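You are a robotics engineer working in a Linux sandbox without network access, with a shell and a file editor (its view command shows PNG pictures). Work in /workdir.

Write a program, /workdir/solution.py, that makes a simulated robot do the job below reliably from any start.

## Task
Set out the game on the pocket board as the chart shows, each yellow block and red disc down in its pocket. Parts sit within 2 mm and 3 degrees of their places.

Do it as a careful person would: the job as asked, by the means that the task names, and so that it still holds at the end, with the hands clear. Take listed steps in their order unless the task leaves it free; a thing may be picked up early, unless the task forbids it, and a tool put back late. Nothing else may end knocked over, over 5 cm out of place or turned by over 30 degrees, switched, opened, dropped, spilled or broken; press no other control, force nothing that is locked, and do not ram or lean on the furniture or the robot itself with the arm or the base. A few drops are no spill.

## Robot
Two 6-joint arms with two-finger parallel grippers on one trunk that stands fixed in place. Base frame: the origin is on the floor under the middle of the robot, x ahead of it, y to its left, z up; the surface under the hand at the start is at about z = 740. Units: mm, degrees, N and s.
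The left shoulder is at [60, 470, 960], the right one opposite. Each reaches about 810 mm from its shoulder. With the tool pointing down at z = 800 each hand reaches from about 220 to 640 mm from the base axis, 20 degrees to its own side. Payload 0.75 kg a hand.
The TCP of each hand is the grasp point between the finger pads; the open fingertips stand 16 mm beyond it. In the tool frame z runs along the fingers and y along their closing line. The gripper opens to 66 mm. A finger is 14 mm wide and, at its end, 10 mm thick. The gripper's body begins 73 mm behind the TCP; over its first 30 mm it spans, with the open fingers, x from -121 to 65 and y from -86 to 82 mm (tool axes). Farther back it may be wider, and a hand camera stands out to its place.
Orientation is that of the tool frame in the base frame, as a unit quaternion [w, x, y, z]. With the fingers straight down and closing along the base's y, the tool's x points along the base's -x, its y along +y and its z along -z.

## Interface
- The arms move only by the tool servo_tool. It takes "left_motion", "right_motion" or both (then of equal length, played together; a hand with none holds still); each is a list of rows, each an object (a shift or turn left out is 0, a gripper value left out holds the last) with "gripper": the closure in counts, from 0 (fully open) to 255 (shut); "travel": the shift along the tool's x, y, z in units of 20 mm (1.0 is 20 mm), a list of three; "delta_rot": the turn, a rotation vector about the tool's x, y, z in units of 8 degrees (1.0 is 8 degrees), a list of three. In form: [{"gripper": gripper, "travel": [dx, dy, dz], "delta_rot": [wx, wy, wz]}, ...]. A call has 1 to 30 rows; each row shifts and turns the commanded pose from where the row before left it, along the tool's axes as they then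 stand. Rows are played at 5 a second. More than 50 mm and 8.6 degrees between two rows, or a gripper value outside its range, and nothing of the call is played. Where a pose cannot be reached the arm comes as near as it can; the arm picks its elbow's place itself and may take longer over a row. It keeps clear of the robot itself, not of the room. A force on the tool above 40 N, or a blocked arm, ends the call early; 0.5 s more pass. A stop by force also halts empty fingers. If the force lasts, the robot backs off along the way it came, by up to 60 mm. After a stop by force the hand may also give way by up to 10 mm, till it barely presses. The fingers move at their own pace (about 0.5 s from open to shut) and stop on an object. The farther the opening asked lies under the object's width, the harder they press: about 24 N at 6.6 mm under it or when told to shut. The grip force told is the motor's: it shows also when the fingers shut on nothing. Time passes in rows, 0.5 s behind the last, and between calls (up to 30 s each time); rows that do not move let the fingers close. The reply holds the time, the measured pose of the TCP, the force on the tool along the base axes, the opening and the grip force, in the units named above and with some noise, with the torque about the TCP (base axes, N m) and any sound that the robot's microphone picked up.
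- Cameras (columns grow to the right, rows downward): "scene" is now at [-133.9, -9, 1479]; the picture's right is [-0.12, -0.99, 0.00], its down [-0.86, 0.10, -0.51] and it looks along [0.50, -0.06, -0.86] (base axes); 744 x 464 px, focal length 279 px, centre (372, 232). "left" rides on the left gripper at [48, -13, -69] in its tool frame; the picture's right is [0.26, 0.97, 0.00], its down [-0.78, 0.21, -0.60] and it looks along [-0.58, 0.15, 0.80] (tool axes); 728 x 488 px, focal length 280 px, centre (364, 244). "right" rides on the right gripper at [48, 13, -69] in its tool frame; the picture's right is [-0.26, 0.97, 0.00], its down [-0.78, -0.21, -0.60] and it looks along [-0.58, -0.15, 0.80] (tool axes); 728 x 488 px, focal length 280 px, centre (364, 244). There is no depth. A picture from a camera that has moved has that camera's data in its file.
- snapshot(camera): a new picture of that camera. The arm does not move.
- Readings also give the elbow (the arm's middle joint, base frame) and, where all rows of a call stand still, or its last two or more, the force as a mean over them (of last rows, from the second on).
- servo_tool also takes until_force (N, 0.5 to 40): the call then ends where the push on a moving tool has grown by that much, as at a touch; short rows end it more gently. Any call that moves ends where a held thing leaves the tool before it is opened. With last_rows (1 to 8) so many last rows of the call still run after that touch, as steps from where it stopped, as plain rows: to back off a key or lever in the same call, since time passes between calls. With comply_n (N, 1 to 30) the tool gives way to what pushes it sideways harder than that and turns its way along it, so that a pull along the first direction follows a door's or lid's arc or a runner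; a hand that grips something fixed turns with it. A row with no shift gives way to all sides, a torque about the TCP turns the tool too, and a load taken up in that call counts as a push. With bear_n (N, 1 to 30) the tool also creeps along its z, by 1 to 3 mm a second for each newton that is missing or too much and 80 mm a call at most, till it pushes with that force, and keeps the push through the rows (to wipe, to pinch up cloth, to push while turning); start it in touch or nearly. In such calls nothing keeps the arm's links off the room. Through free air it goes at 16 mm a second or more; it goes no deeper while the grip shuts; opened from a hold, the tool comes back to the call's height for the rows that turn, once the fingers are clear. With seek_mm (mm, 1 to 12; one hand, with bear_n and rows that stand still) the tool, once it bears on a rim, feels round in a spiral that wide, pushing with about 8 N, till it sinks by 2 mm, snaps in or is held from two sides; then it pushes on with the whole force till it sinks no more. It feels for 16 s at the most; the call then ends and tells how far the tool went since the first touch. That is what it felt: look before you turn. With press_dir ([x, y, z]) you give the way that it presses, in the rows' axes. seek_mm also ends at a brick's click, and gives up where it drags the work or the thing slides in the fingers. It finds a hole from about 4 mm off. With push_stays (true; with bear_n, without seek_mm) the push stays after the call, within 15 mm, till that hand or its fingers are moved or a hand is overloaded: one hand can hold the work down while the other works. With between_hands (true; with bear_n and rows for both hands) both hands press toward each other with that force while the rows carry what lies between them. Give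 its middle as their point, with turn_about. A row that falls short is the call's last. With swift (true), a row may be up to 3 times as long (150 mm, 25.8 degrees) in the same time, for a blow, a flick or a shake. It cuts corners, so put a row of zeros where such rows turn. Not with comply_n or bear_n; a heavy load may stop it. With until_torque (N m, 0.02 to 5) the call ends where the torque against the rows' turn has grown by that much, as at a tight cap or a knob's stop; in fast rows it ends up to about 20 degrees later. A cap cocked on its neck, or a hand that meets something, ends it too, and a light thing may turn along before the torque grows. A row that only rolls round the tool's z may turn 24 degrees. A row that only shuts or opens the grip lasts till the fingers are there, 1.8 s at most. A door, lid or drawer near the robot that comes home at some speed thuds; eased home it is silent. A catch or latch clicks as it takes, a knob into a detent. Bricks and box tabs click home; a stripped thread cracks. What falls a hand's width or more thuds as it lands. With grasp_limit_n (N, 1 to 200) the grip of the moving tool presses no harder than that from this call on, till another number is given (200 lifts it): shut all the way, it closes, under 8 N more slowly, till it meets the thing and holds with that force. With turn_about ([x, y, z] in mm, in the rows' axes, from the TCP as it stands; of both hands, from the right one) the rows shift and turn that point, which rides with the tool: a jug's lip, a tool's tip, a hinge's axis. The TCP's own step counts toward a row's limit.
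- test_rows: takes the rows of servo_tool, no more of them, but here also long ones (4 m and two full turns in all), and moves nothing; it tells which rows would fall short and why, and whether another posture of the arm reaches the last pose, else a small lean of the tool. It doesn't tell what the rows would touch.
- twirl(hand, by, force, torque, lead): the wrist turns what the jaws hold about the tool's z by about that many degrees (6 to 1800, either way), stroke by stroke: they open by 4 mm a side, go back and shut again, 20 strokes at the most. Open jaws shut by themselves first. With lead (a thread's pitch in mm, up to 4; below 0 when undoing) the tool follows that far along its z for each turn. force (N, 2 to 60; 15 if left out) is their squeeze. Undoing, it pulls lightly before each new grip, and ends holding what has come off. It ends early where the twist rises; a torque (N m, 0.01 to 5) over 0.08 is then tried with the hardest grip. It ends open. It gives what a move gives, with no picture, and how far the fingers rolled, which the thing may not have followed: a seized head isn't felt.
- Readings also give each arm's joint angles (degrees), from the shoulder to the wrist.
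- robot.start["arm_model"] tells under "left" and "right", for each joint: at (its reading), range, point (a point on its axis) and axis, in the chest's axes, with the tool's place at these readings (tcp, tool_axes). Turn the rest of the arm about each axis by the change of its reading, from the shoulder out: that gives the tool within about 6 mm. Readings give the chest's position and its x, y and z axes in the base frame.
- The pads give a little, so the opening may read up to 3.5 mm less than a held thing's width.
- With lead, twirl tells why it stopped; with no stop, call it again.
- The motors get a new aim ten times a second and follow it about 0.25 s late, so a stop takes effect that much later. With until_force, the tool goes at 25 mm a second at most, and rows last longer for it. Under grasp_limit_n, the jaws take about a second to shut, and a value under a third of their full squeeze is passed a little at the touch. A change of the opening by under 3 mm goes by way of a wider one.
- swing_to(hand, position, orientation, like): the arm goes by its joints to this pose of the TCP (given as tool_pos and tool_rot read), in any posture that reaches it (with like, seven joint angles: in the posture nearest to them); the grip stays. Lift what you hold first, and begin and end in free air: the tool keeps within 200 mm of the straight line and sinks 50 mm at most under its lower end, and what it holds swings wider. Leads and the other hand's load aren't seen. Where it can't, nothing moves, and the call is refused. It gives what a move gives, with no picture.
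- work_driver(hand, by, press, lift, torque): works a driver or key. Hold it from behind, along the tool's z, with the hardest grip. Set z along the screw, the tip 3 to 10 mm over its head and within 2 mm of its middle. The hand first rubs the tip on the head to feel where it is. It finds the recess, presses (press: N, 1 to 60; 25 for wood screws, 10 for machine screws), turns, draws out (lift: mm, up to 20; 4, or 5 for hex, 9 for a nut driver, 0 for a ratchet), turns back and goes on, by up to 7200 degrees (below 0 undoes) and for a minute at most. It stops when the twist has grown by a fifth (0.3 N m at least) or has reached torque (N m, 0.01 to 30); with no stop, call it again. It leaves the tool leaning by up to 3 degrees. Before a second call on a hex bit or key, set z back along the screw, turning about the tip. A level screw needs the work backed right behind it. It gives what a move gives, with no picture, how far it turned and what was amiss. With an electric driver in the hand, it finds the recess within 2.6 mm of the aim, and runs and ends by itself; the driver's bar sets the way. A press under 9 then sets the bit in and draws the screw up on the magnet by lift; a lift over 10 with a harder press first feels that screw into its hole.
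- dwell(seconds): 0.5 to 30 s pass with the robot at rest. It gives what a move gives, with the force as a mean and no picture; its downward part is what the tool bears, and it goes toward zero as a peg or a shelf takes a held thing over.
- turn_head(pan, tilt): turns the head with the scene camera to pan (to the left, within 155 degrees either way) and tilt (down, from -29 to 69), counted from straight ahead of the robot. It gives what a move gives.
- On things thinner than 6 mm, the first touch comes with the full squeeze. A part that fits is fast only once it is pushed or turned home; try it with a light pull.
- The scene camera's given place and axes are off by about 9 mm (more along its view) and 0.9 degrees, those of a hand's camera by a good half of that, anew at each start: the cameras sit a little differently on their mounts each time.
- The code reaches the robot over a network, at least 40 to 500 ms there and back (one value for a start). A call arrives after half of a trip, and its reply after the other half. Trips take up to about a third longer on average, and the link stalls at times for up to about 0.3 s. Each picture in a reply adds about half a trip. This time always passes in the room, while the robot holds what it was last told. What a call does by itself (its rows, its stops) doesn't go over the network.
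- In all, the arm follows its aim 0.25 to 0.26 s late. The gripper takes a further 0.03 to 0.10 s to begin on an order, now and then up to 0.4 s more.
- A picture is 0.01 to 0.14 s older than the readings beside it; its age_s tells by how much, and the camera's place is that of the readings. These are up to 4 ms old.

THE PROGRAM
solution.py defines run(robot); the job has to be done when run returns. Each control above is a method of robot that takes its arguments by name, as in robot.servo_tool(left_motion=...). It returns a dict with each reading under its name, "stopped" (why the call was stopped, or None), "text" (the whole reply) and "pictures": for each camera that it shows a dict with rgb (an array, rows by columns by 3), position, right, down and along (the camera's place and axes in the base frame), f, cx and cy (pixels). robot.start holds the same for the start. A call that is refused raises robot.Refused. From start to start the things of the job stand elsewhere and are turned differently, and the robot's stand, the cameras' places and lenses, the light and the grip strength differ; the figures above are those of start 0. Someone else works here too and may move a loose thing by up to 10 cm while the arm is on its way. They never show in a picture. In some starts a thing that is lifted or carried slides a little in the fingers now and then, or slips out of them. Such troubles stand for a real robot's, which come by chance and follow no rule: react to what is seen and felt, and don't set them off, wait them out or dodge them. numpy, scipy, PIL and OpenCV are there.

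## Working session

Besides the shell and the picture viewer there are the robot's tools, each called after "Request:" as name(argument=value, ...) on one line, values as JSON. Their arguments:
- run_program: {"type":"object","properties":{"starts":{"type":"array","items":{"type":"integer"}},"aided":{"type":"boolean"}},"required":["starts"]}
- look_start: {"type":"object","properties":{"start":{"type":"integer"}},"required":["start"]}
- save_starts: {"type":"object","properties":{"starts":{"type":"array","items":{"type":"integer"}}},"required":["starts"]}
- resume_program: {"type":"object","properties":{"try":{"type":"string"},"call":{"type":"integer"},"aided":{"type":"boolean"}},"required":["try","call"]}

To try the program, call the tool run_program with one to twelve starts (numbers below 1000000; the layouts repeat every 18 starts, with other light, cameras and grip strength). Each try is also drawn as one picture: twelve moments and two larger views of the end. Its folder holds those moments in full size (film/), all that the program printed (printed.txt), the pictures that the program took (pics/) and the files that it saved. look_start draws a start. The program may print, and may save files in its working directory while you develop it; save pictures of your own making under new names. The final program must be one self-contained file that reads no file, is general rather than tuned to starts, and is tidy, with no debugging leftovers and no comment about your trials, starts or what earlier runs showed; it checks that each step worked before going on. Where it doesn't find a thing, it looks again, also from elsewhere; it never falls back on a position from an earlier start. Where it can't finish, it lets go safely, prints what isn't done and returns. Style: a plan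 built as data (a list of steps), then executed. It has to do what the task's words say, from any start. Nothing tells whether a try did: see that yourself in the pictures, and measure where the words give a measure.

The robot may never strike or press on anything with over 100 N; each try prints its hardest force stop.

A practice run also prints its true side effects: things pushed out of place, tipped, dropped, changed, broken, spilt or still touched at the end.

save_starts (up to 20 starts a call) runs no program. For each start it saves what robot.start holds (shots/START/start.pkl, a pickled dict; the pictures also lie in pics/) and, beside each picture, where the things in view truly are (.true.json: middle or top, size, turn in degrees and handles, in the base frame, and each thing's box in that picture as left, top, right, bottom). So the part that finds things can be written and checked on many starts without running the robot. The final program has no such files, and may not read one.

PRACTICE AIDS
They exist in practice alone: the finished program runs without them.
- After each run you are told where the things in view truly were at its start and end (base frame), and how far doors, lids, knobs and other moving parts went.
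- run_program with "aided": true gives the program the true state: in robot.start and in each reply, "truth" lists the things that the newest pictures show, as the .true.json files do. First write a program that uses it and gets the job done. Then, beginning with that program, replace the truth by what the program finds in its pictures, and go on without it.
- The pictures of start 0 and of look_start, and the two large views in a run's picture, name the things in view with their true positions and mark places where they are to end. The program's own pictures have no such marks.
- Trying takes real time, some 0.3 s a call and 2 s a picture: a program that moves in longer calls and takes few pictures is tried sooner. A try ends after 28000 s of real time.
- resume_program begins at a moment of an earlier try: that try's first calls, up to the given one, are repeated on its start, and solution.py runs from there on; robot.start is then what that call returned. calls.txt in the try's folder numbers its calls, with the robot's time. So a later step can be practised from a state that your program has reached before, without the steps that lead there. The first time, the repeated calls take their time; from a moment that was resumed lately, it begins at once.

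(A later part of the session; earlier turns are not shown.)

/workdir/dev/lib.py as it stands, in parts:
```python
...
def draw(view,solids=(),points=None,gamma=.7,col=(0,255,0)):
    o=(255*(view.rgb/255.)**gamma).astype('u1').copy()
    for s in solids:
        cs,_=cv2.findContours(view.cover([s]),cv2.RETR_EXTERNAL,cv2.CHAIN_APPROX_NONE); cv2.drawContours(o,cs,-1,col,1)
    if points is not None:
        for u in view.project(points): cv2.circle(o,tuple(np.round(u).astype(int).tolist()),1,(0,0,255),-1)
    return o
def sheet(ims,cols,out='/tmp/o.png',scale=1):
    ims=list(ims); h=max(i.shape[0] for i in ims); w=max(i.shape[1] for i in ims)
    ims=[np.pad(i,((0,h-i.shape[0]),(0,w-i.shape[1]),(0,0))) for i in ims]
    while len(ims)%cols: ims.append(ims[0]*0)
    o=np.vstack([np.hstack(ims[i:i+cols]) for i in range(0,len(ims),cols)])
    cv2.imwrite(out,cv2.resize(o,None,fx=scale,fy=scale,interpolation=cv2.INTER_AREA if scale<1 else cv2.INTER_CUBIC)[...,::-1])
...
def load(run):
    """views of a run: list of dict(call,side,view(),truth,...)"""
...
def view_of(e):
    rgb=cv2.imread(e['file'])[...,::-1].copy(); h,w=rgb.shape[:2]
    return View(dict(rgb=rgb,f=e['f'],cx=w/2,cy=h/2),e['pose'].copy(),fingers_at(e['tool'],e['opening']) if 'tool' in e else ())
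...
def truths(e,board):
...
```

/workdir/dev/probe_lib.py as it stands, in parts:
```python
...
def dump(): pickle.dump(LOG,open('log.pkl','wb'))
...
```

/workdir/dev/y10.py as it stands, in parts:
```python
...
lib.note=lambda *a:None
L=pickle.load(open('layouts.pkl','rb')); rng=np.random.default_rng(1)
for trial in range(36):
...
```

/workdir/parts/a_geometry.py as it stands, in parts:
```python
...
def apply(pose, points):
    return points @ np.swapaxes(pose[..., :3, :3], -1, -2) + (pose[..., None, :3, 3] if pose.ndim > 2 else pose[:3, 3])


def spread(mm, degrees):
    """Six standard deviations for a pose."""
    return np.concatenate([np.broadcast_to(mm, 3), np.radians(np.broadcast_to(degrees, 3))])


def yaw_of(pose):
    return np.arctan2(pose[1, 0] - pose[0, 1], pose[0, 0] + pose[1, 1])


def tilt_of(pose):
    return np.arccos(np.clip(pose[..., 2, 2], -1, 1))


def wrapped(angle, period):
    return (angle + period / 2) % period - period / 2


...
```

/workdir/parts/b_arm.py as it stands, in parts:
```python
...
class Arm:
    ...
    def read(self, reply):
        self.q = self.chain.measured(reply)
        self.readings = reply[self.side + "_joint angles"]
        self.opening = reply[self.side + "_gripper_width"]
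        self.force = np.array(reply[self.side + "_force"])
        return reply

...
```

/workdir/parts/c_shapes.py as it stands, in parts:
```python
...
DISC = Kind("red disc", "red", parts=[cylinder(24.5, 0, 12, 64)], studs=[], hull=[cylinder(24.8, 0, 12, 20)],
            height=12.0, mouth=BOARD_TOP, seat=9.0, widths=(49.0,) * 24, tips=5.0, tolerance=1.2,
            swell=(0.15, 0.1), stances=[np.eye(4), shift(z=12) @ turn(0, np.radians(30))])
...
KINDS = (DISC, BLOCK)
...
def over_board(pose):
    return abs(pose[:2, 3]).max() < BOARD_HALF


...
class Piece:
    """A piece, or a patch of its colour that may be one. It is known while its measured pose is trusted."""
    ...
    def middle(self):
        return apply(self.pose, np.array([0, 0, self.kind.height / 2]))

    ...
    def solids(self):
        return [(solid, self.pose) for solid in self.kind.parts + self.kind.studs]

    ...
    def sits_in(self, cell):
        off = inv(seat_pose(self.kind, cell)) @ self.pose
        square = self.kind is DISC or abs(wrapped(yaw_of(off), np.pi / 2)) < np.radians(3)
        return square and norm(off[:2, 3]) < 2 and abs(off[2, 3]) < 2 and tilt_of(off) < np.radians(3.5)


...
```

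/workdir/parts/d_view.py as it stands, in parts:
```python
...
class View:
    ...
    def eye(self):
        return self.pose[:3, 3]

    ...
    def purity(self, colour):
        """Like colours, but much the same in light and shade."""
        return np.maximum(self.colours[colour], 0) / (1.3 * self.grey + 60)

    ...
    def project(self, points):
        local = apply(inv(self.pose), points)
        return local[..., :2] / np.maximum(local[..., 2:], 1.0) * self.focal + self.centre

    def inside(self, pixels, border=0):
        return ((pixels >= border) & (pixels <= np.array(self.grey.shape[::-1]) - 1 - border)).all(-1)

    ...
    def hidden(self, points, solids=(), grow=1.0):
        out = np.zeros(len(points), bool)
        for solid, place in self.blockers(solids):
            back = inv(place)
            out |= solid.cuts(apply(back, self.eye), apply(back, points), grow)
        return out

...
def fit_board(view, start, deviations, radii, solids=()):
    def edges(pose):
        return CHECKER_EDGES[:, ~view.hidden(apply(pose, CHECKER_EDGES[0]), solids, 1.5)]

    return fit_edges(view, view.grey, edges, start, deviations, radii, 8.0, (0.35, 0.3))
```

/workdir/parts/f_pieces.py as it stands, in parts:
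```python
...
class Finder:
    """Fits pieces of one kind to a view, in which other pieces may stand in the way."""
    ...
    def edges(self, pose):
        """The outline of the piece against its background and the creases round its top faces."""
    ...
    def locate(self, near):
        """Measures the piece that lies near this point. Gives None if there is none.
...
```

```bash
cd /workdir; for s in 6; do grep -v '^truth\|^sight\|^next\|^reach\|^board\|^width\|^gate\|^push\|^lower' runs/018_start$s/notes.txt | cut -c1-190 | head -90; done
```

```text
-- 8 find_board_and_chart
scene 0.90181047 [423.05  -4.04 740.    -0.     0.     0.31] ('yyrrryyry', array([331.35,  27.32,   0.  ,   0.  ,   0.  ,   2.88]))
-- 10 survey
survey r[135. -12.]0.23 r[-45. 141.]0.19 r[ 30. 258.]0.11 r[  27. -186.]0.14 y[ 57. 150.]0.18 y[165. 201.]0.13 y[ -99. -204.]0.13 y[141. -93.]0.16 y[111. 312.]0.03
-- 11 calibrate left
-- 26 calibrate right
locate yellow [-100.29 -205.41   -0.17] tilt 0.4 yaw 48.9 d 173 sought 226 share 0.88 match 1.00
locate red [  30.85 -188.33    0.6 ] tilt 0.5 yaw 0.0 d 169 sought 271 share 0.83 match 0.99
locate yellow [158.23 -97.65  -0.23] tilt 0.3 yaw 13.3 d 176 sought 251 share 0.67 match 1.00
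locate red [130.81  -9.99   0.19] tilt 0.6 yaw 0.0 d 169 sought 247 share 1.00 match 0.98
locate red [-48.19 142.93   0.36] tilt 5.2 yaw 0.0 d 171 sought 250 share 0.99 match 0.94 loose
locate red [ 25.56 260.45  -0.54] tilt 0.5 yaw 0.0 d 229 sought 301 share 0.77 match 0.97
locate yellow [ 71.19 156.98   0.5 ] tilt 0.6 yaw 39.8 d 173 sought 267 share 0.75 match 0.99
locate yellow [183.29 208.81  -0.73] tilt 0.5 yaw 169.6 d 178 sought 233 share 0.69 match 0.91
locate yellow [127.63 320.5   -0.46] tilt 0.3 yaw 21.8 d 176 sought 187 share 0.84 match 1.00
-- 59 pick right red[130.87  -9.99] [62.  0.]
hold 1 6 lean 35 cost 13.9
locate red [130.18 -10.01   0.09] tilt 0.2 yaw 0.0 d 150 sought 237 share 0.85 match 0.86
hold 1 6 lean 35 cost 14.6
-- 69 insert right [62.  0.]
carry cost 3.4 margin 18
in hand 249 0.77 0.85 [ 1.56  0.08 -0.03 -0.64 -0.34  0.07]
-- 79 check right red[62.21 -0.62]
locate red [61.93 -0.59  8.32] tilt 0.9 yaw 0.0 d 144 sought 206 share 0.93 match 0.97
-- 82 pick right red[  30.88 -188.37] [  0. -62.]
hold 0 3 lean 10 cost 0.0
locate red [  31.31 -188.26   -0.94] tilt 0.3 yaw -0.0 d 147 sought 286 share 0.90 match 0.99
hold 0 3 lean 10 cost 0.0
-- 91 insert right [  0. -62.]
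carry cost 0.0 margin 22
in hand 241 0.88 0.92 [ 0.31 -0.1  -0.33  0.45  0.21 -0.01]
-- 101 check right red[  0.13 -62.06]
locate red [ -0.42 -62.08   8.32] tilt 0.9 yaw -0.0 d 139 sought 206 share 1.00 match 1.00
-- 104 pick left red[ 25.59 260.41] [0. 0.]
hold 23 3 lean 10 cost 0.4
locate red [ 24.74 261.88  -0.57] tilt 0.8 yaw 0.0 d 156 sought 283 share 0.81 match 0.96
locate red [0. 0. 0.] tilt 0.0 yaw 0.0 d 309 sought 0 share 0.00 match 0.00 loose
locate red [0. 0. 0.] tilt 0.0 yaw 0.0 d 309 sought 0 share 0.00 match 0.00 loose
hold 23 3 lean 10 cost 0.4
-- 114 insert left [0. 0.]
carry cost 0.7 margin 13
in hand 242 0.76 1.00 [ 1.12 -0.08  0.08  0.19  2.19  0.14]
in hand 243 0.76 0.99 [ 0.01 -0.01 -0.13 -0.21  0.21 -0.04]
in hand 244 0.79 1.00 [ 0.2  -0.04 -0.15 -0.4  -0.83 -0.05]
-- 140 check left red[-0.07 -0.35]
locate red [-0.19 -1.02  8.54] tilt 1.1 yaw -0.0 d 148 sought 207 share 0.71 match 0.91
-- 143 pick left red[-47.68 142.73] [-62.  62.]
hold 20 3 lean 10 cost 0.2
locate red [-48.28 143.09   0.32] tilt 1.8 yaw -0.0 d 153 sought 280 share 0.78 match 0.94
hold 20 3 lean 10 cost 0.0
-- 153 insert left [-62.  62.]
carry cost 0.0 margin 29
in hand 245 0.80 0.94 [ 0.3   0.13 -0.41  3.71  1.65 -0.03]
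in hand 243 0.85 0.94 [ 0.1  -0.05  0.04 -0.56 -0.48 -0.03]
in hand 245 0.84 0.94 [-0.01  0.01  0.04  0.15 -0.12  0.02]
-- 177 check left red[-61.99  62.22]
locate red [-61.57  61.56   8.7 ] tilt 0.6 yaw -0.0 d 150 sought 208 share 0.75 match 0.91
-- 180 pick right yellow[158.16 -97.72] [ 62. -62.]
hold 0 5 lean 28 cost 4.3
locate yellow [0. 0. 0.] tilt 0.0 yaw 0.0 d 153 sought 0 share 0.00 match 0.00 loose
TROUBLE 184 a yellow block is not where it was
-- 188 survey
survey r[62. -1.]1.00K r[-62.  62.]1.00K r[-0. -1.]1.00K r[ -1. -62.]1.00K y[ 71. 157.]1.00K y[183. 209.]1.00K y[-100. -205.]1.00K y[158. -98.]1.00 y[128. 320.]1.00K
locate yellow [158.11 -97.93  -0.19] tilt 0.2 yaw 12.8 d 167 sought 257 share 0.73 match 0.99
-- 191 pick right yellow[158.17 -97.87] [ 62. -62.]
hold 0 5 lean 28 cost 4.4
locate yellow [0. 0. 0.] tilt 0.0 yaw 0.0 d 151 sought 0 share 0.00 match 0.00 loose
TROUBLE 193 a yellow block is not where it was
-- 197 survey
survey r[62. -1.]1.00K r[-62.  62.]1.00K r[-0. -1.]1.00K r[ -1. -62.]1.00K y[ 71. 157.]1.00K y[183. 209.]1.00K y[-100. -205.]1.00K y[158. -98.]1.00 y[128. 320.]1.00K
locate yellow [157.85 -97.96  -0.92] tilt 0.4 yaw 13.0 d 163 sought 248 share 0.58 match 1.00
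-- 200 pick right yellow[157.78 -97.86] [ 62. -62.]
hold 0 5 lean 28 cost 4.6
locate yellow [0. 0. 0.] tilt 0.0 yaw 0.0 d 153 sought 0 share 0.00 match 0.00 loose
TROUBLE 202 a yellow block is not where it was
-- 206 survey
survey r[62. -1.]1.00K r[-62.  62.]1.00K r[-0. -1.]1.00K r[ -1. -62.]1.00K y[ 71. 157.]1.00K y[183. 209.]1.00K y[-100. -205.]1.00K y[158. -98.]1.00 y[128. 320.]1.00K
locate yellow [158.3  -98.05  -0.27] tilt 0.3 yaw 12.7 d 165 sought 253 share 0.62 match 0.99
-- 209 pick right yellow[158.28 -97.94] [ 62. -62.]
hold 0 5 lean 28 cost 4.9
locate yellow [0. 0. 0.] tilt 0.0 yaw 0.0 d 151 sought 0 share 0.00 match 0.00 loose
TROUBLE 211 a yellow block is not where it was
-- 215 survey
survey r[62. -1.]1.00K r[-62.  62.]1.00K r[-0. -1.]1.00K r[ -1. -62.]1.00K y[ 71. 157.]1.00K y[183. 209.]1.00K y[-100. -205.]1.00K y[158. -98.]1.00 y[128. 320.]1.00K
locate yellow [158.54 -97.89  -0.63] tilt 0.1 yaw 12.9 d 164 sought 247 share 0.64 match 1.00
-- 218 pick right yellow[158.52 -97.89] [ 62. -62.]
hold 0 5 lean 28 cost 4.5
locate yellow [0. 0. 0.] tilt 0.0 yaw 0.0 d 152 sought 0 share 0.00 match 0.00 loose
TROUBLE 220 a yellow block is not where it was
-- 224 survey
```

```bash
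cd /workdir/dev; cat > z1.py <<'E'
from lib import *
import lib,sys
run=sys.argv[1]; calls=list(map(int,sys.argv[2:]))
V=load(run)
ims=[]
for e in V:
    if e['call'] in calls:
        v=view_of(e); ims+= [draw(v)]
        if len(calls)<=2: ims+=[np.clip(np.stack([v.purity('red'),v.purity('yellow'),0*v.grey],-1)*800,0,255).astype('u1')]
sheet(ims,2)
E
python3 z1.py 018_start6 184 182; grep -n "TROUBLE" ../runs/018_start[145]/notes.txt | cut -c9-90 | head -70
```

```text
018_start1/notes.txt:122:TROUBLE 161 the left arm was stopped: stopped in row 8 (l
018_start1/notes.txt:180:TROUBLE 237 a yellow block does not lie as it should yet
018_start1/notes.txt:197:TROUBLE 249 a yellow block is not where it was
018_start1/notes.txt:214:TROUBLE 260 a yellow block is not where it was
018_start1/notes.txt:231:TROUBLE 271 a yellow block is not where it was
018_start1/notes.txt:345:TROUBLE 399 the fingers did not close well on a red disc
018_start1/notes.txt:358:TROUBLE 410 a red disc lies otherwise than it seemed
018_start1/notes.txt:368:TROUBLE 418 a yellow block is not where it was
018_start1/notes.txt:410:TROUBLE 455 a red disc lies otherwise than it seemed
018_start1/notes.txt:420:TROUBLE 464 a yellow block is not where it was
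018_start1/notes.txt:434:TROUBLE 475 a yellow block is not where it was
018_start1/notes.txt:448:TROUBLE 486 a yellow block is not where it was
018_start1/notes.txt:462:TROUBLE 497 a yellow block is not where it was
018_start1/notes.txt:476:TROUBLE 508 a yellow block is not where it was
018_start1/notes.txt:490:TROUBLE 519 a yellow block is not where it was
018_start1/notes.txt:504:TROUBLE 530 a yellow block is not where it was
018_start4/notes.txt:136:TROUBLE 185 a yellow block lies otherwise than it seemed
018_start4/notes.txt:145:TROUBLE 192 there is no way to take a yellow block
018_start4/notes.txt:171:TROUBLE 220 a yellow block does not lie as it should yet
018_start4/notes.txt:235:TROUBLE 296 a yellow block lies otherwise than it seemed
018_start4/notes.txt:368:TROUBLE 479 a yellow block does not lie as it should yet
018_start5/notes.txt:137:TROUBLE 176 a yellow block lies otherwise than it seemed
018_start5/notes.txt:150:TROUBLE 184 a yellow block lies otherwise than it seemed
018_start5/notes.txt:237:TROUBLE 303 a yellow block does not lie as it should yet
018_start5/notes.txt:268:TROUBLE 344 a yellow block does not lie as it should yet
018_start5/notes.txt:283:TROUBLE 356 a yellow block lies otherwise than it seemed
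018_start5/notes.txt:345:TROUBLE 424 a red disc has turned up in a new place
018_start5/notes.txt:400:TROUBLE 492 a red disc lies otherwise than it seemed
018_start5/notes.txt:414:TROUBLE 499 a red disc lies otherwise than it seemed
018_start5/notes.txt:427:TROUBLE 506 a red disc lies otherwise than it seemed
018_start5/notes.txt:439:TROUBLE 515 a yellow block is not where it was
018_start5/notes.txt:472:TROUBLE 562 a yellow block is not where it was
018_start5/notes.txt:488:TROUBLE 573 a yellow block is not where it was
018_start5/notes.txt:504:TROUBLE 584 a yellow block is not where it was
018_start5/notes.txt:517:TROUBLE 594 a yellow block lies otherwise than it seemed
018_start5/notes.txt:581:TROUBLE 661 a yellow block is not where it was
018_start5/notes.txt:603:TROUBLE 680 the fingers did not close well on a red disc
018_start5/notes.txt:622:TROUBLE 698 the fingers did not close well on a red disc
018_start5/notes.txt:645:TROUBLE 716 the fingers did not close well on a red disc
018_start5/notes.txt:667:TROUBLE 733 the fingers did not close well on a red disc
018_start5/notes.txt:681:TROUBLE 744 a red disc lies otherwise than it seemed
018_start5/notes.txt:694:TROUBLE 751 a red disc lies otherwise than it seemed
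018_start5/notes.txt:703:TROUBLE 758 a red disc lies otherwise than it seemed
018_start5/notes.txt:715:TROUBLE 766 a yellow block lies otherwise than it seemed
018_start5/notes.txt:727:TROUBLE 774 a yellow block is not where it was
018_start5/notes.txt:743:TROUBLE 785 a yellow block is not where it was
018_start5/notes.txt:772:TROUBLE 824 a yellow block does not lie as it should yet
018_start5/notes.txt:811:TROUBLE 871 a yellow block lies otherwise than it seemed
018_start5/notes.txt:858:TROUBLE 910 a red disc lies otherwise than it seemed
018_start5/notes.txt:867:TROUBLE 918 a red disc lies otherwise than it seemed
018_start5/notes.txt:903:TROUBLE 955 a yellow block lies otherwise than it seemed
018_start5/notes.txt:914:TROUBLE 964 a yellow block is not where it was
018_start5/notes.txt:929:TROUBLE 975 a yellow block is not where it was
018_start5/notes.txt:944:TROUBLE 986 a yellow block is not where it was
018_start5/notes.txt:959:TROUBLE 997 a yellow block is not where it was
018_start5/notes.txt:971:TROUBLE 1007 a yellow block lies otherwise than it seemed
018_start5/notes.txt:1034:TROUBLE 1077 a red disc has turned up in a new place
```

View /tmp/o.png

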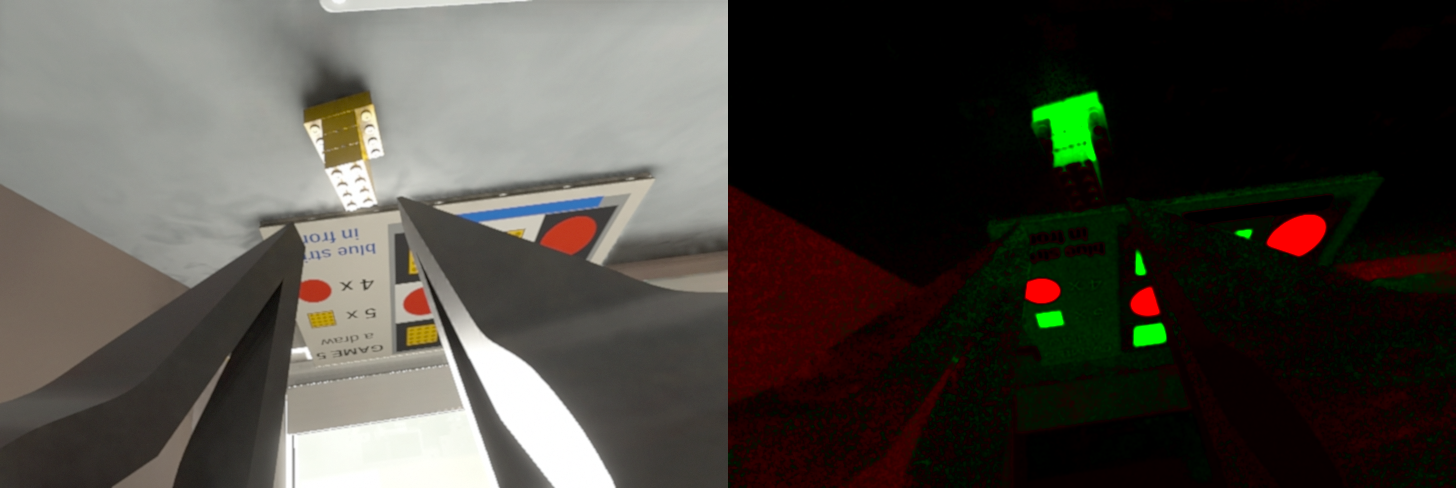

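```bash
cd /workdir/dev; cat > mkset.py <<'E'
# builds a set of cases: (run, view entry, target truth piece, others)
from lib import *
import lib,sys; lib.note=lambda *a:None
LAY=pickle.load(open('layouts.pkl','rb'))
cases=pickle.load(open('cases.pkl','rb')) if os.path.exists('cases.pkl') else {}
for run in sys.argv[1:]:
    s=int(run.split('start')[1])%18; B=np.round(LAY[s]['board'][:2]); V=load(run); seen=set(); out=[]
    V=[e for e in V if e['side']!='scene']
    # exact board place from seated pieces at the end is not needed: use nominal
    B=np.array(BOARDS[s]) if 'BOARDS' in globals() else LAY[s]['board'][:2]
    for e in V[12:]:
        v=view_of(e); T=truths(e,B)
        b=fit_board(v,np.eye(4),spread(1.5,.4),(5,3,2,2),[x for p in T if p.tilt<5 for x in p.solids()])
        if b.agreeing>50 and b.share>.5:
            v.pose=inv(b.pose)@v.pose; e['pose']=v.pose; e['tool']=inv(b.pose)@e['tool']
        for t in T:
            held=norm(t.middle-e['tool'][:3,3])<30 and e['opening']<52
            if not held and (norm(t.middle-v.eye)>200 or not v.inside(v.project(t.middle),50) or v.hidden(t.middle[None])[0]): continue
            key=(*t.middle.round(-1),*(v.eye/12).round())
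            if key in seen: continue
            seen.add(key)
            out.append(dict(run=run,e={k:x for k,x in e.items() if k!='truth'},kind=KINDS.index(t.kind),pose=t.pose,tilt=t.tilt,held=held,others=[(KINDS.index(p.kind),p.pose) for p in T if p is not t and p.tilt<5]))
    cases[run]=out; print(run,B,len(out),sum(c['held'] for c in out))
pickle.dump(cases,open('cases.pkl','wb'))
E
python3 - <<'E'
import pickle
L=pickle.load(open('/workdir/dev/layouts.pkl','rb'))
print([ (s,[round(float(x),1) for x in L[s]['board']]) for s in range(18)])
E
cat ../shots/0/pics/*scene.true.json | head -c 700
```

```text
[(0, [328.9, -100.7]), (1, [330.8, -102.9]), (2, [331.8, -101.5]), (3, [331.3, -151.7]), (4, [430.3, -101.8]), (5, [382.2, -52.4]), (6, [433.7, 0.6]), (7, [380.8, -52.1]), (8, [379.8, -50.7]), (9, [331.5, -100.3]), (10, [380.2, -49.8]), (11, [432.3, -101.2]), (12, [431.2, -51.0]), (13, [430.7, -0.4]), (14, [428.8, -151.3]), (15, [383.3, 49.8]), (16, [430.8, -99.7]), (17, [381.5, -52.3])]
{"time_s": 0.0, "things": [{"name": "glued block", "centre": [458.0, -331.0, 759.0], "size": [32.0, 32.0, 38.0], "yaw": -166.0, "tilt": 0, "foot_top_z": [740.0, 778.0], "box": [439, 166, 452, 181]}, {"name": "thick disc", "centre": [388.0, -244.0, 746.0], "size": [49.0, 49.0, 12.0], "yaw": 50.0, "tilt": 0, "foot_top_z": [740.0, 752.0], "box": [417, 188, 432, 202]}, {"name": "glued block", "centre": [381.0, 162.0, 759.0], "size": [32.0, 32.0, 38.0], "yaw": 64.0, "tilt": 0, "foot_top_z": [740.0, 778.0], "box": [292, 200, 307, 215]}, {"name": "glued block", "centre": [487.0, -113.0, 759.0], "size": [32.0, 32.0, 38.0], "yaw": 36.0, "tilt": 0, "foot_top_z": [740.0, 778.0], "box": [374, 165, 387, 
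```

```bash
cd /workdir/dev; python3 - <<'E'
s=open('mkset.py').read()
s=s.replace("B=np.array(BOARDS[s]) if 'BOARDS' in globals() else LAY[s]['board'][:2]","B=np.round((B-[331,0])/50)*50+[327,0]")
open('mkset.py','w').write(s)
E
python3 mkset.py 017_start0 018_start1 018_start4 018_start5 018_start6
cat > ev.py <<'E'
from lib import *
import lib,sys,time
from multiprocessing import Pool
C=[c for r,cs in pickle.load(open('cases.pkl','rb')).items() for c in cs]
def setup(c):
    v=view_of(c['e']); k=KINDS[c['kind']]; t=Piece(k,c['pose'],True)
    return v,k,t,[s for kk,p in c['others'] for s in Piece(KINDS[kk],p).solids()]
def one(i):
    c=C[i]; v,k,t,others=setup(c); out=['']; lib.note=lambda *a:out.append(a[-1]); rng=np.random.default_rng(i); t0=time.time()
    P=Finder(v,k,others).locate(t.middle+rng.normal(size=3)*[6,6,0])
    if P is None: return i,None,out[-1],time.time()-t0
    return i,P.pose,out[-1],time.time()-t0
if __name__=='__main__':
    idx=[i for i,c in enumerate(C) if not c['held'] and (len(sys.argv)<2 or any(a in c['run'] for a in sys.argv[1:]))]
    R=Pool(2).map(one,idx); pickle.dump(R,open('ev.pkl','wb'))
    stats={}
    for i,P,txt,dt in R:
        c=C[i]; k=KINDS[c['kind']]; t=Piece(k,c['pose']); seated=over_board(t.pose) and abs(t.pose[2,3]-k.seat)<1 and c['tilt']<2
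        if P is None: res='none'
        else:
            p=Piece(k,P); d=p.middle-t.middle; dy=0 if k is DISC else np.degrees(wrapped(yaw_of(P)-yaw_of(t.pose),np.pi))
            res='ok' if norm(d[:2])<2.5 and abs(d[2])<2.5 and abs(dy)<4 and abs(np.degrees(tilt_of(P))-c['tilt'])<7 or (c['tilt']>20 and p.toppled and norm(d)<6) else 'BAD'
            if res=='ok' and over_board(t.pose) and seated!=p.sits_in(np.round(t.middle[:2]/62)): res='alarm' if seated else 'MISSED'
        stats.setdefault((c['run'],k.colour),[]).append((res,i))
    for key,v in stats.items(): print(*key,sum(r=='ok' for r,_ in v),'ok',*['%s:%s'%(w,','.join(str(i) for r,i in v if r==w)) for w in ('none','BAD','alarm','MISSED') if any(r==w for r,_ in v)])
    print('time %.2f'%np.mean([r[3] for r in R]))
E
export OMP_NUM_THREADS=1 OPENBLAS_NUM_THREADS=1; time python3 ev.py
```

```text
017_start0 [ 327. -100.] 108 15
018_start1 [ 327. -100.] 163 10
018_start4 [ 427. -100.] 89 11
018_start5 [377. -50.] 277 16
018_start6 [427.   0.] 40 7
017_start0 yellow 45 ok
017_start0 red 45 ok none:22,41 BAD:71
018_start1 yellow 49 ok none:152,158,185,193,215,223,246,261,265 BAD:147,150,151,155,156,188,197,210,220,233,242,244 alarm:234,243
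018_start1 red 64 ok none:159 BAD:167,173,174,192,204,209,227,232,236,249,251,253,260,270 alarm:172,264
018_start4 red 39 ok none:318 BAD:341,353
018_start4 yellow 25 ok none:338 BAD:277,282,300,301,302,305,308,317,334,349
018_start5 red 90 ok none:411,427,584 BAD:361,400,442,446,451,453,469,470,478,482,487,488,520,524,531,541,546,548,549,551,554,555,559,564,566,567,569,573,574,594,598,603,605,607,608,610,617,623,628,631,633,635,636 alarm:420,430,463,480,510,597
018_start5 yellow 44 ok none:409,440,444,447,448,464,472,473,474,475,496,498,499,500,501,503,506,508,523,544,560,562,580,599,601,602,613,616,624,630 BAD:363,364,371,373,388,389,390,391,407,408,414,421,422,423,424,429,432,434,454,456,459,460,462,465,476,477,481,485,489,504,509,512,515,526,528,536,537,539,577,581,619 alarm:490,502,517,530
018_start6 yellow 14 ok none:669,671 BAD:649
018_start6 red 15 ok BAD:668
time 0.95
real	5m25.620s
user	9m54.801s
sys	0m4.076s
```

```bash
cd /workdir/dev; cat > sh.py <<'E'
from ev import *
R={r[0]:r for r in pickle.load(open('ev.pkl','rb'))}
ims=[]
for i in map(int,sys.argv[1].split(',')):
    c=C[i]; v,k,t,others=setup(c); P=R[i][1] if i in R else None
    ce=np.round(v.project(t.middle)).astype(int); size=80
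    o=v.rgb.astype('u1'); o=(255*(o/255.)**.8).astype('u1'); y=np.clip(np.stack([v.purity('red'),v.purity('yellow'),0*v.grey],-1)*800,0,255).astype('u1')
    pair=[]
    for j,im in enumerate((o,y)):
        im=np.pad(im,((size,size),(size,size),(0,0)))[ce[1]:ce[1]+2*size,ce[0]:ce[0]+2*size].copy()
        if j and P is not None:
            m=Finder(v,k,[]).edges(P)
            for u in v.project(apply(P,m[0])): cv2.circle(im,tuple(np.round(u-ce+size).astype(int).tolist()),0,(255,255,255),-1)
        if not j: cv2.putText(im,str(i),(2,12),0,.45,(0,0,255),1)
        pair.append(im)
    ims.append(np.hstack(pair))
    if len(sys.argv)>2: print(i,c['run'],c['e']['call'],t.middle,c['tilt'],P is not None and Piece(k,P).middle-t.middle,R[i][2])
sheet(ims,4,scale=1.15)
E
python3 sh.py 152,158,185,193,147,150,151,155,156,188,197,210,234,243,159,167,173,174,192,204,172,264,277,282,300,301,302,341 v | cut -c1-170
```

```text
152 018_start1 249 [ 63. -61.  25.] 9 False tilt 0.0 yaw 0.0 d 151 sought 0 share 0.00 match 0.00 loose
158 018_start1 293 [156.  59.  19.] 0 False tilt 0.0 yaw 0.0 d 159 sought 0 share 0.00 match 0.00 loose
185 018_start1 375 [ 63. -61.  25.] 9 False tilt 0.0 yaw 0.0 d 176 sought 0 share 0.00 match 0.00 loose
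193 018_start1 383 [62. 62. 23.] 0 False tilt 0.0 yaw 0.0 d 167 sought 0 share 0.00 match 0.00 loose
147 018_start1 237 [ 63. -61.  25.] 9 [-0.45 -0.29  4.63] tilt 7.2 yaw 0.9 d 143 sought 223 share 0.70 match 0.99 loose
150 018_start1 244 [ 63. -61.  25.] 9 [-3.15 -1.89  9.36] tilt 1.9 yaw -1.2 d 162 sought 220 share 0.67 match 0.76 loose
151 018_start1 246 [ 63. -61.  25.] 9 [-2.   -0.5   7.49] tilt 1.3 yaw 0.3 d 189 sought 110 share 0.88 match 0.94 loose
155 018_start1 256 [ 63. -61.  25.] 9 [-1.17 -1.86  6.51] tilt 0.2 yaw -2.3 d 168 sought 192 share 0.76 match 0.94 loose
156 018_start1 280 [ 63. -61.  25.] 9 [-2.06 -1.14 -1.8 ] tilt 0.5 yaw 0.2 d 187 sought 112 share 0.54 match 0.97
188 018_start1 377 [ 63. -61.  25.] 9 [-3.16 -2.1   7.4 ] tilt 2.3 yaw -2.7 d 159 sought 212 share 0.57 match 0.87 loose
197 018_start1 389 [ 63. -61.  25.] 9 [-1.4   1.37  4.04] tilt 6.2 yaw 1.7 d 170 sought 196 share 0.73 match 0.99 loose
210 018_start1 406 [62. 62. 23.] 0 [ 1.34 -0.89  0.09] tilt 0.2 yaw 94.5 d 196 sought 114 share 0.46 match 0.94
234 018_start1 448 [ 0. 63. 23.] 0 [ 0.72 -0.81  1.75] tilt 4.0 yaw 89.5 d 193 sought 130 share 0.93 match 0.98 loose
243 018_start1 455 [ 0. 63. 23.] 0 [-0.01  0.53 -1.91] tilt 2.8 yaw 90.8 d 194 sought 92 share 0.85 match 0.97 loose
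159 018_start1 293 [62.  1. 15.] 0 False tilt 0.0 yaw 0.0 d 166 sought 0 share 0.00 match 0.00 loose
167 018_start1 315 [ 0.  0. 15.] 0 [-7.51  5.18 11.62] tilt 21.0 yaw 0.6 d 138 sought 45 share 0.98 match 0.77 loose
173 018_start1 333 [ 0.  0. 15.] 0 [-0.25  1.4   2.56] tilt 5.3 yaw -0.0 d 180 sought 276 share 0.70 match 0.94 loose
174 018_start1 333 [-62.  62.  15.] 0 [0.99 0.13 3.63] tilt 4.6 yaw 0.0 d 153 sought 178 share 0.55 match 0.95 loose
192 018_start1 383 [ 0.  0. 15.] 0 [-4.55 -2.13 14.62] tilt 9.9 yaw 0.0 d 156 sought 286 share 0.44 match 0.94 loose
204 018_start1 392 [ 0.  0. 15.] 0 [-7.3  -0.45 15.  ] tilt 33.1 yaw -63.3 d 152 sought 283 share 0.45 match 0.95 loose
172 018_start1 333 [62.  1. 15.] 0 [-0.89  1.01  0.16] tilt 0.5 yaw -0.0 d 194 sought 153 share 0.88 match 0.83
264 018_start1 560 [-62.  62.  15.] 0 [-0.42 -1.32  2.39] tilt 1.6 yaw -0.0 d 178 sought 213 share 1.00 match 0.88 loose
277 018_start4 60 [151. 125.  19.] 0 [ 3.14 -1.85 -7.1 ] tilt 2.1 yaw 35.1 d 187 sought 257 share 0.67 match 0.84 loose
282 018_start4 79 [155.  17.  19.] 0 [ 5.71 -1.15 -6.08] tilt 105.5 yaw 96.5 d 195 sought 146 share 0.44 match 0.94
300 018_start4 185 [155.  17.  19.] 0 [ 4.62 -2.11 -7.39] tilt 106.7 yaw 83.4 d 171 sought 175 share 0.73 match 0.95
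301 018_start4 185 [151. 125.  19.] 0 [-21.98  -6.87  -5.44] tilt 91.5 yaw -173.5 d 162 sought 74 share 0.47 match 0.84 loose
302 018_start4 192 [155.  17.  19.] 0 [ 8.1  -1.79 -9.62] tilt 100.6 yaw 85.6 d 165 sought 178 share 0.72 match 0.96 loose
341 018_start4 493 [-1.  0. 15.] 0 [-0.53 -1.64  2.86] tilt 1.6 yaw 0.0 d 172 sought 213 share 1.00 match 0.93 loose
```

View /tmp/o.png

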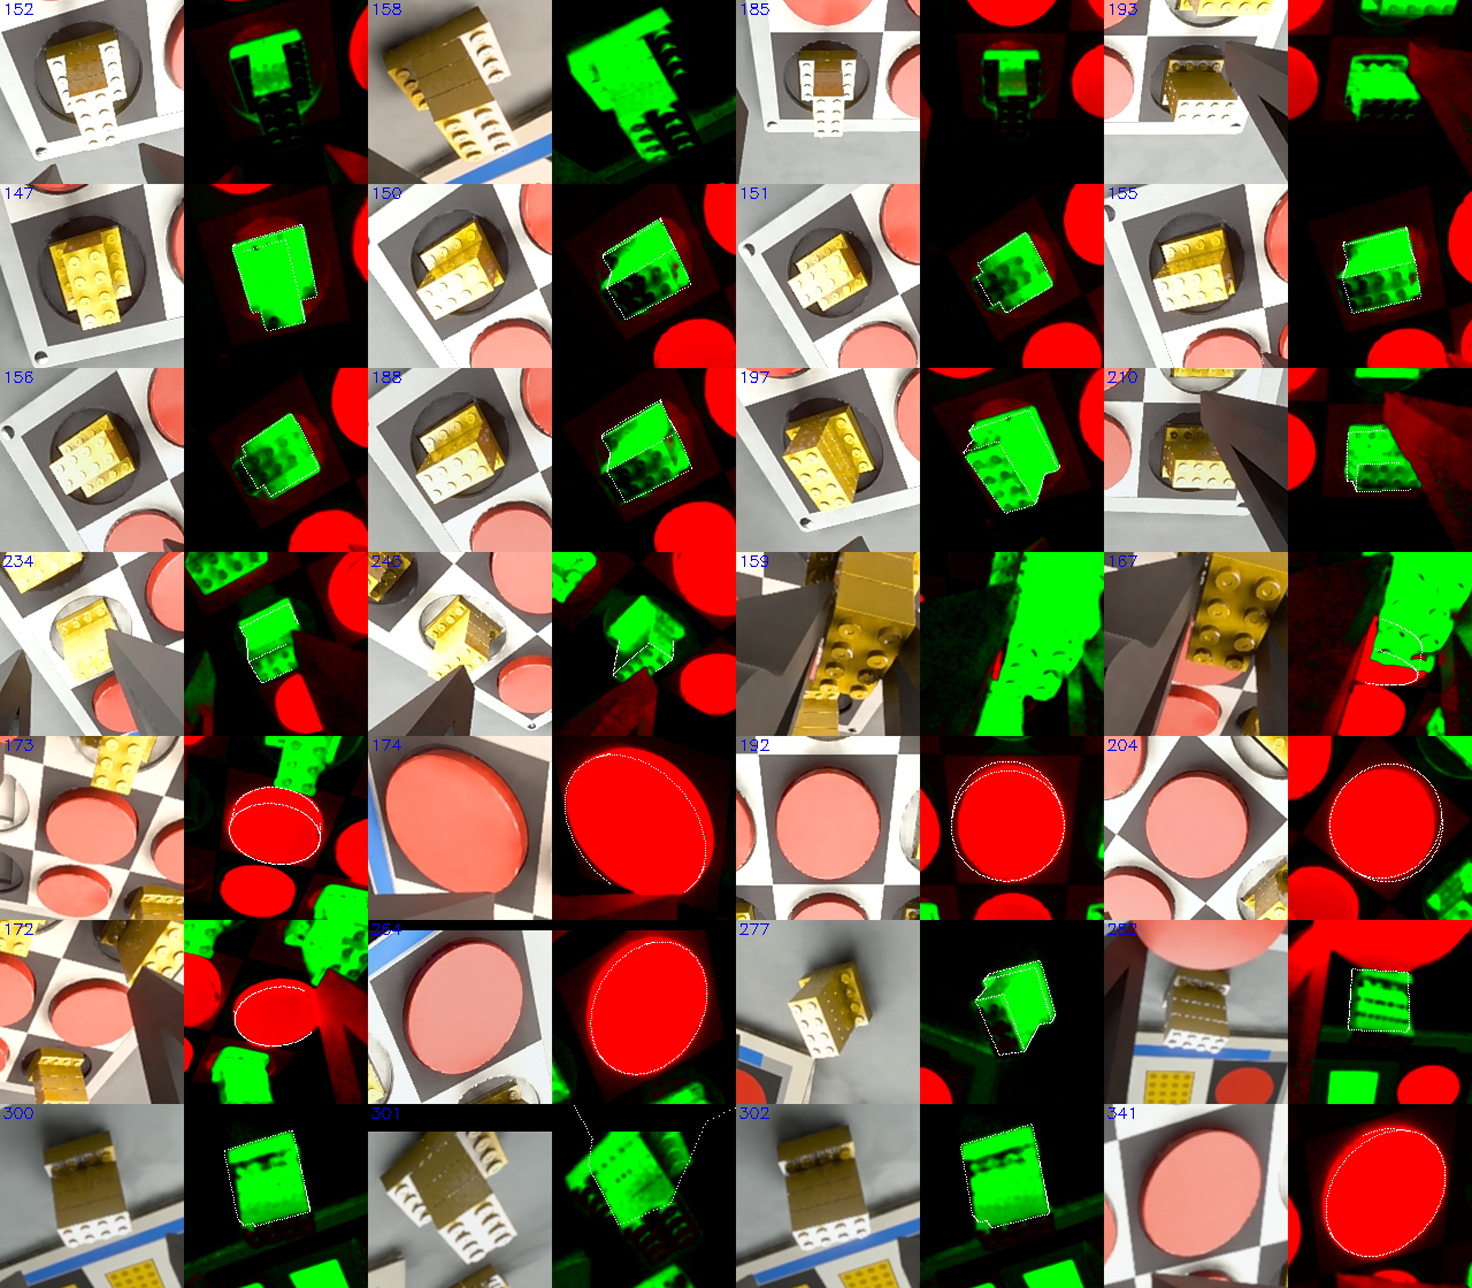

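```bash
cd /workdir/dev; python3 sh.py 411,427,584,361,400,442,446,451,453,469,420,430,409,440,444,447,363,364,371,373,388,389,407,414,490,502,668,649 v | cut -c1-170
```

```text
411 018_start5 267 [ 0. -1. 15.] 0 False tilt 0.0 yaw 0.0 d 158 sought 0 share 0.00 match 0.00 loose
427 018_start5 325 [  0. -61.  15.] 0 False tilt 0.0 yaw 0.0 d 174 sought 0 share 0.00 match 0.00 loose
584 018_start5 805 [  0. -61.  15.] 0 False tilt 0.0 yaw 0.0 d 170 sought 0 share 0.00 match 0.00 loose
361 018_start5 45 [ 133. -199.    6.] 0 [-0.32  1.43  0.49] tilt 8.2 yaw -0.0 d 169 sought 238 share 0.97 match 1.00 loose
400 018_start5 235 [62.  0. 15.] 0 [-1.7  -4.44 -3.85] tilt 5.2 yaw -0.0 d 162 sought 58 share 0.98 match 0.69 loose
442 018_start5 368 [ 0. -1. 15.] 0 [-7.61  2.77 22.04] tilt 9.6 yaw 0.0 d 166 sought 257 share 0.39 match 0.94 loose
446 018_start5 372 [ 0. -1. 15.] 0 [1.16 0.82 3.25] tilt 26.3 yaw -150.0 d 172 sought 229 share 0.76 match 0.94 loose
451 018_start5 381 [-62.  62.  15.] 0 [-3.62 -2.33  9.56] tilt 8.3 yaw 0.0 d 160 sought 271 share 0.44 match 0.95 loose
453 018_start5 383 [-62.  62.  15.] 0 [-0.89  0.42 17.37] tilt 23.0 yaw -51.9 d 182 sought 286 share 0.44 match 0.94 loose
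469 018_start5 435 [ 0. -1. 15.] 0 [-0.06 -5.63  6.73] tilt 6.2 yaw -0.0 d 186 sought 184 share 0.78 match 0.86 loose
420 018_start5 293 [-62.  62.  15.] 0 [ 0.75 -2.2   0.76] tilt 0.9 yaw 0.0 d 187 sought 175 share 0.79 match 0.96
430 018_start5 344 [  0. -61.  15.] 0 [-0.56  0.11  0.72] tilt 6.6 yaw -11.8 d 198 sought 213 share 0.78 match 0.95 loose
409 018_start5 267 [61. 63. 23.] 0 False tilt 0.0 yaw 0.0 d 149 sought 0 share 0.00 match 0.00 loose
440 018_start5 366 [ 0. 62. 23.] 0 False tilt 0.0 yaw 0.0 d 171 sought 0 share 0.00 match 0.00 loose
444 018_start5 372 [148.  45.  19.] 0 False tilt 0.0 yaw 0.0 d 171 sought 0 share 0.00 match 0.00 loose
447 018_start5 374 [148.  45.  19.] 0 False tilt 0.0 yaw 0.0 d 230 sought 0 share 0.00 match 0.00 loose
363 018_start5 49 [148.  45.  19.] 0 [-0.06 -0.64  5.14] tilt 0.7 yaw 108.2 d 163 sought 112 share 0.74 match 0.77 loose
364 018_start5 53 [140. 126.  19.] 0 [-7.18  0.83 -4.22] tilt 10.8 yaw 77.2 d 176 sought 279 share 0.50 match 0.83 loose
371 018_start5 74 [148.  45.  19.] 0 [ 8.61  3.26 -9.87] tilt 97.1 yaw 110.8 d 200 sought 150 share 0.75 match 0.98 loose
373 018_start5 95 [ -94. -148.   19.] 0 [-0.92  2.33 -1.01] tilt 3.4 yaw 31.2 d 193 sought 212 share 0.89 match 0.96 loose
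388 018_start5 176 [148.  45.  19.] 0 [  9.68   2.   -14.79] tilt 113.6 yaw 106.7 d 180 sought 177 share 0.72 match 0.94 loose
389 018_start5 176 [140. 126.  19.] 0 [ 3.65  3.51 -4.62] tilt 1.3 yaw 78.0 d 191 sought 237 share 0.76 match 1.00 loose
407 018_start5 255 [140. 126.  19.] 0 [-9.17  5.66 -3.06] tilt 90.0 yaw 84.4 d 155 sought 74 share 0.68 match 0.83 loose
414 018_start5 281 [61. 63. 23.] 0 [ 2.82 -2.42 -3.77] tilt 2.7 yaw 3.6 d 166 sought 100 share 0.68 match 0.96 loose
490 018_start5 499 [-62. -61.  23.] 0 [ 1.42 -0.38  1.78] tilt 2.1 yaw 89.8 d 162 sought 174 share 0.89 match 0.98
502 018_start5 525 [61. 63. 23.] 0 [-1.2  -0.02  0.69] tilt 0.4 yaw 2.2 d 187 sought 186 share 0.52 match 0.80
668 018_start6 180 [-62.  62.  15.] 0 [-1.25  2.59  2.59] tilt 33.7 yaw 164.9 d 146 sought 203 share 0.76 match 0.95 loose
649 018_start6 72 [159. -98.  19.] 0 [ 2.45 -1.17 -1.25] tilt 0.2 yaw 12.1 d 195 sought 214 share 0.66 match 0.99
```

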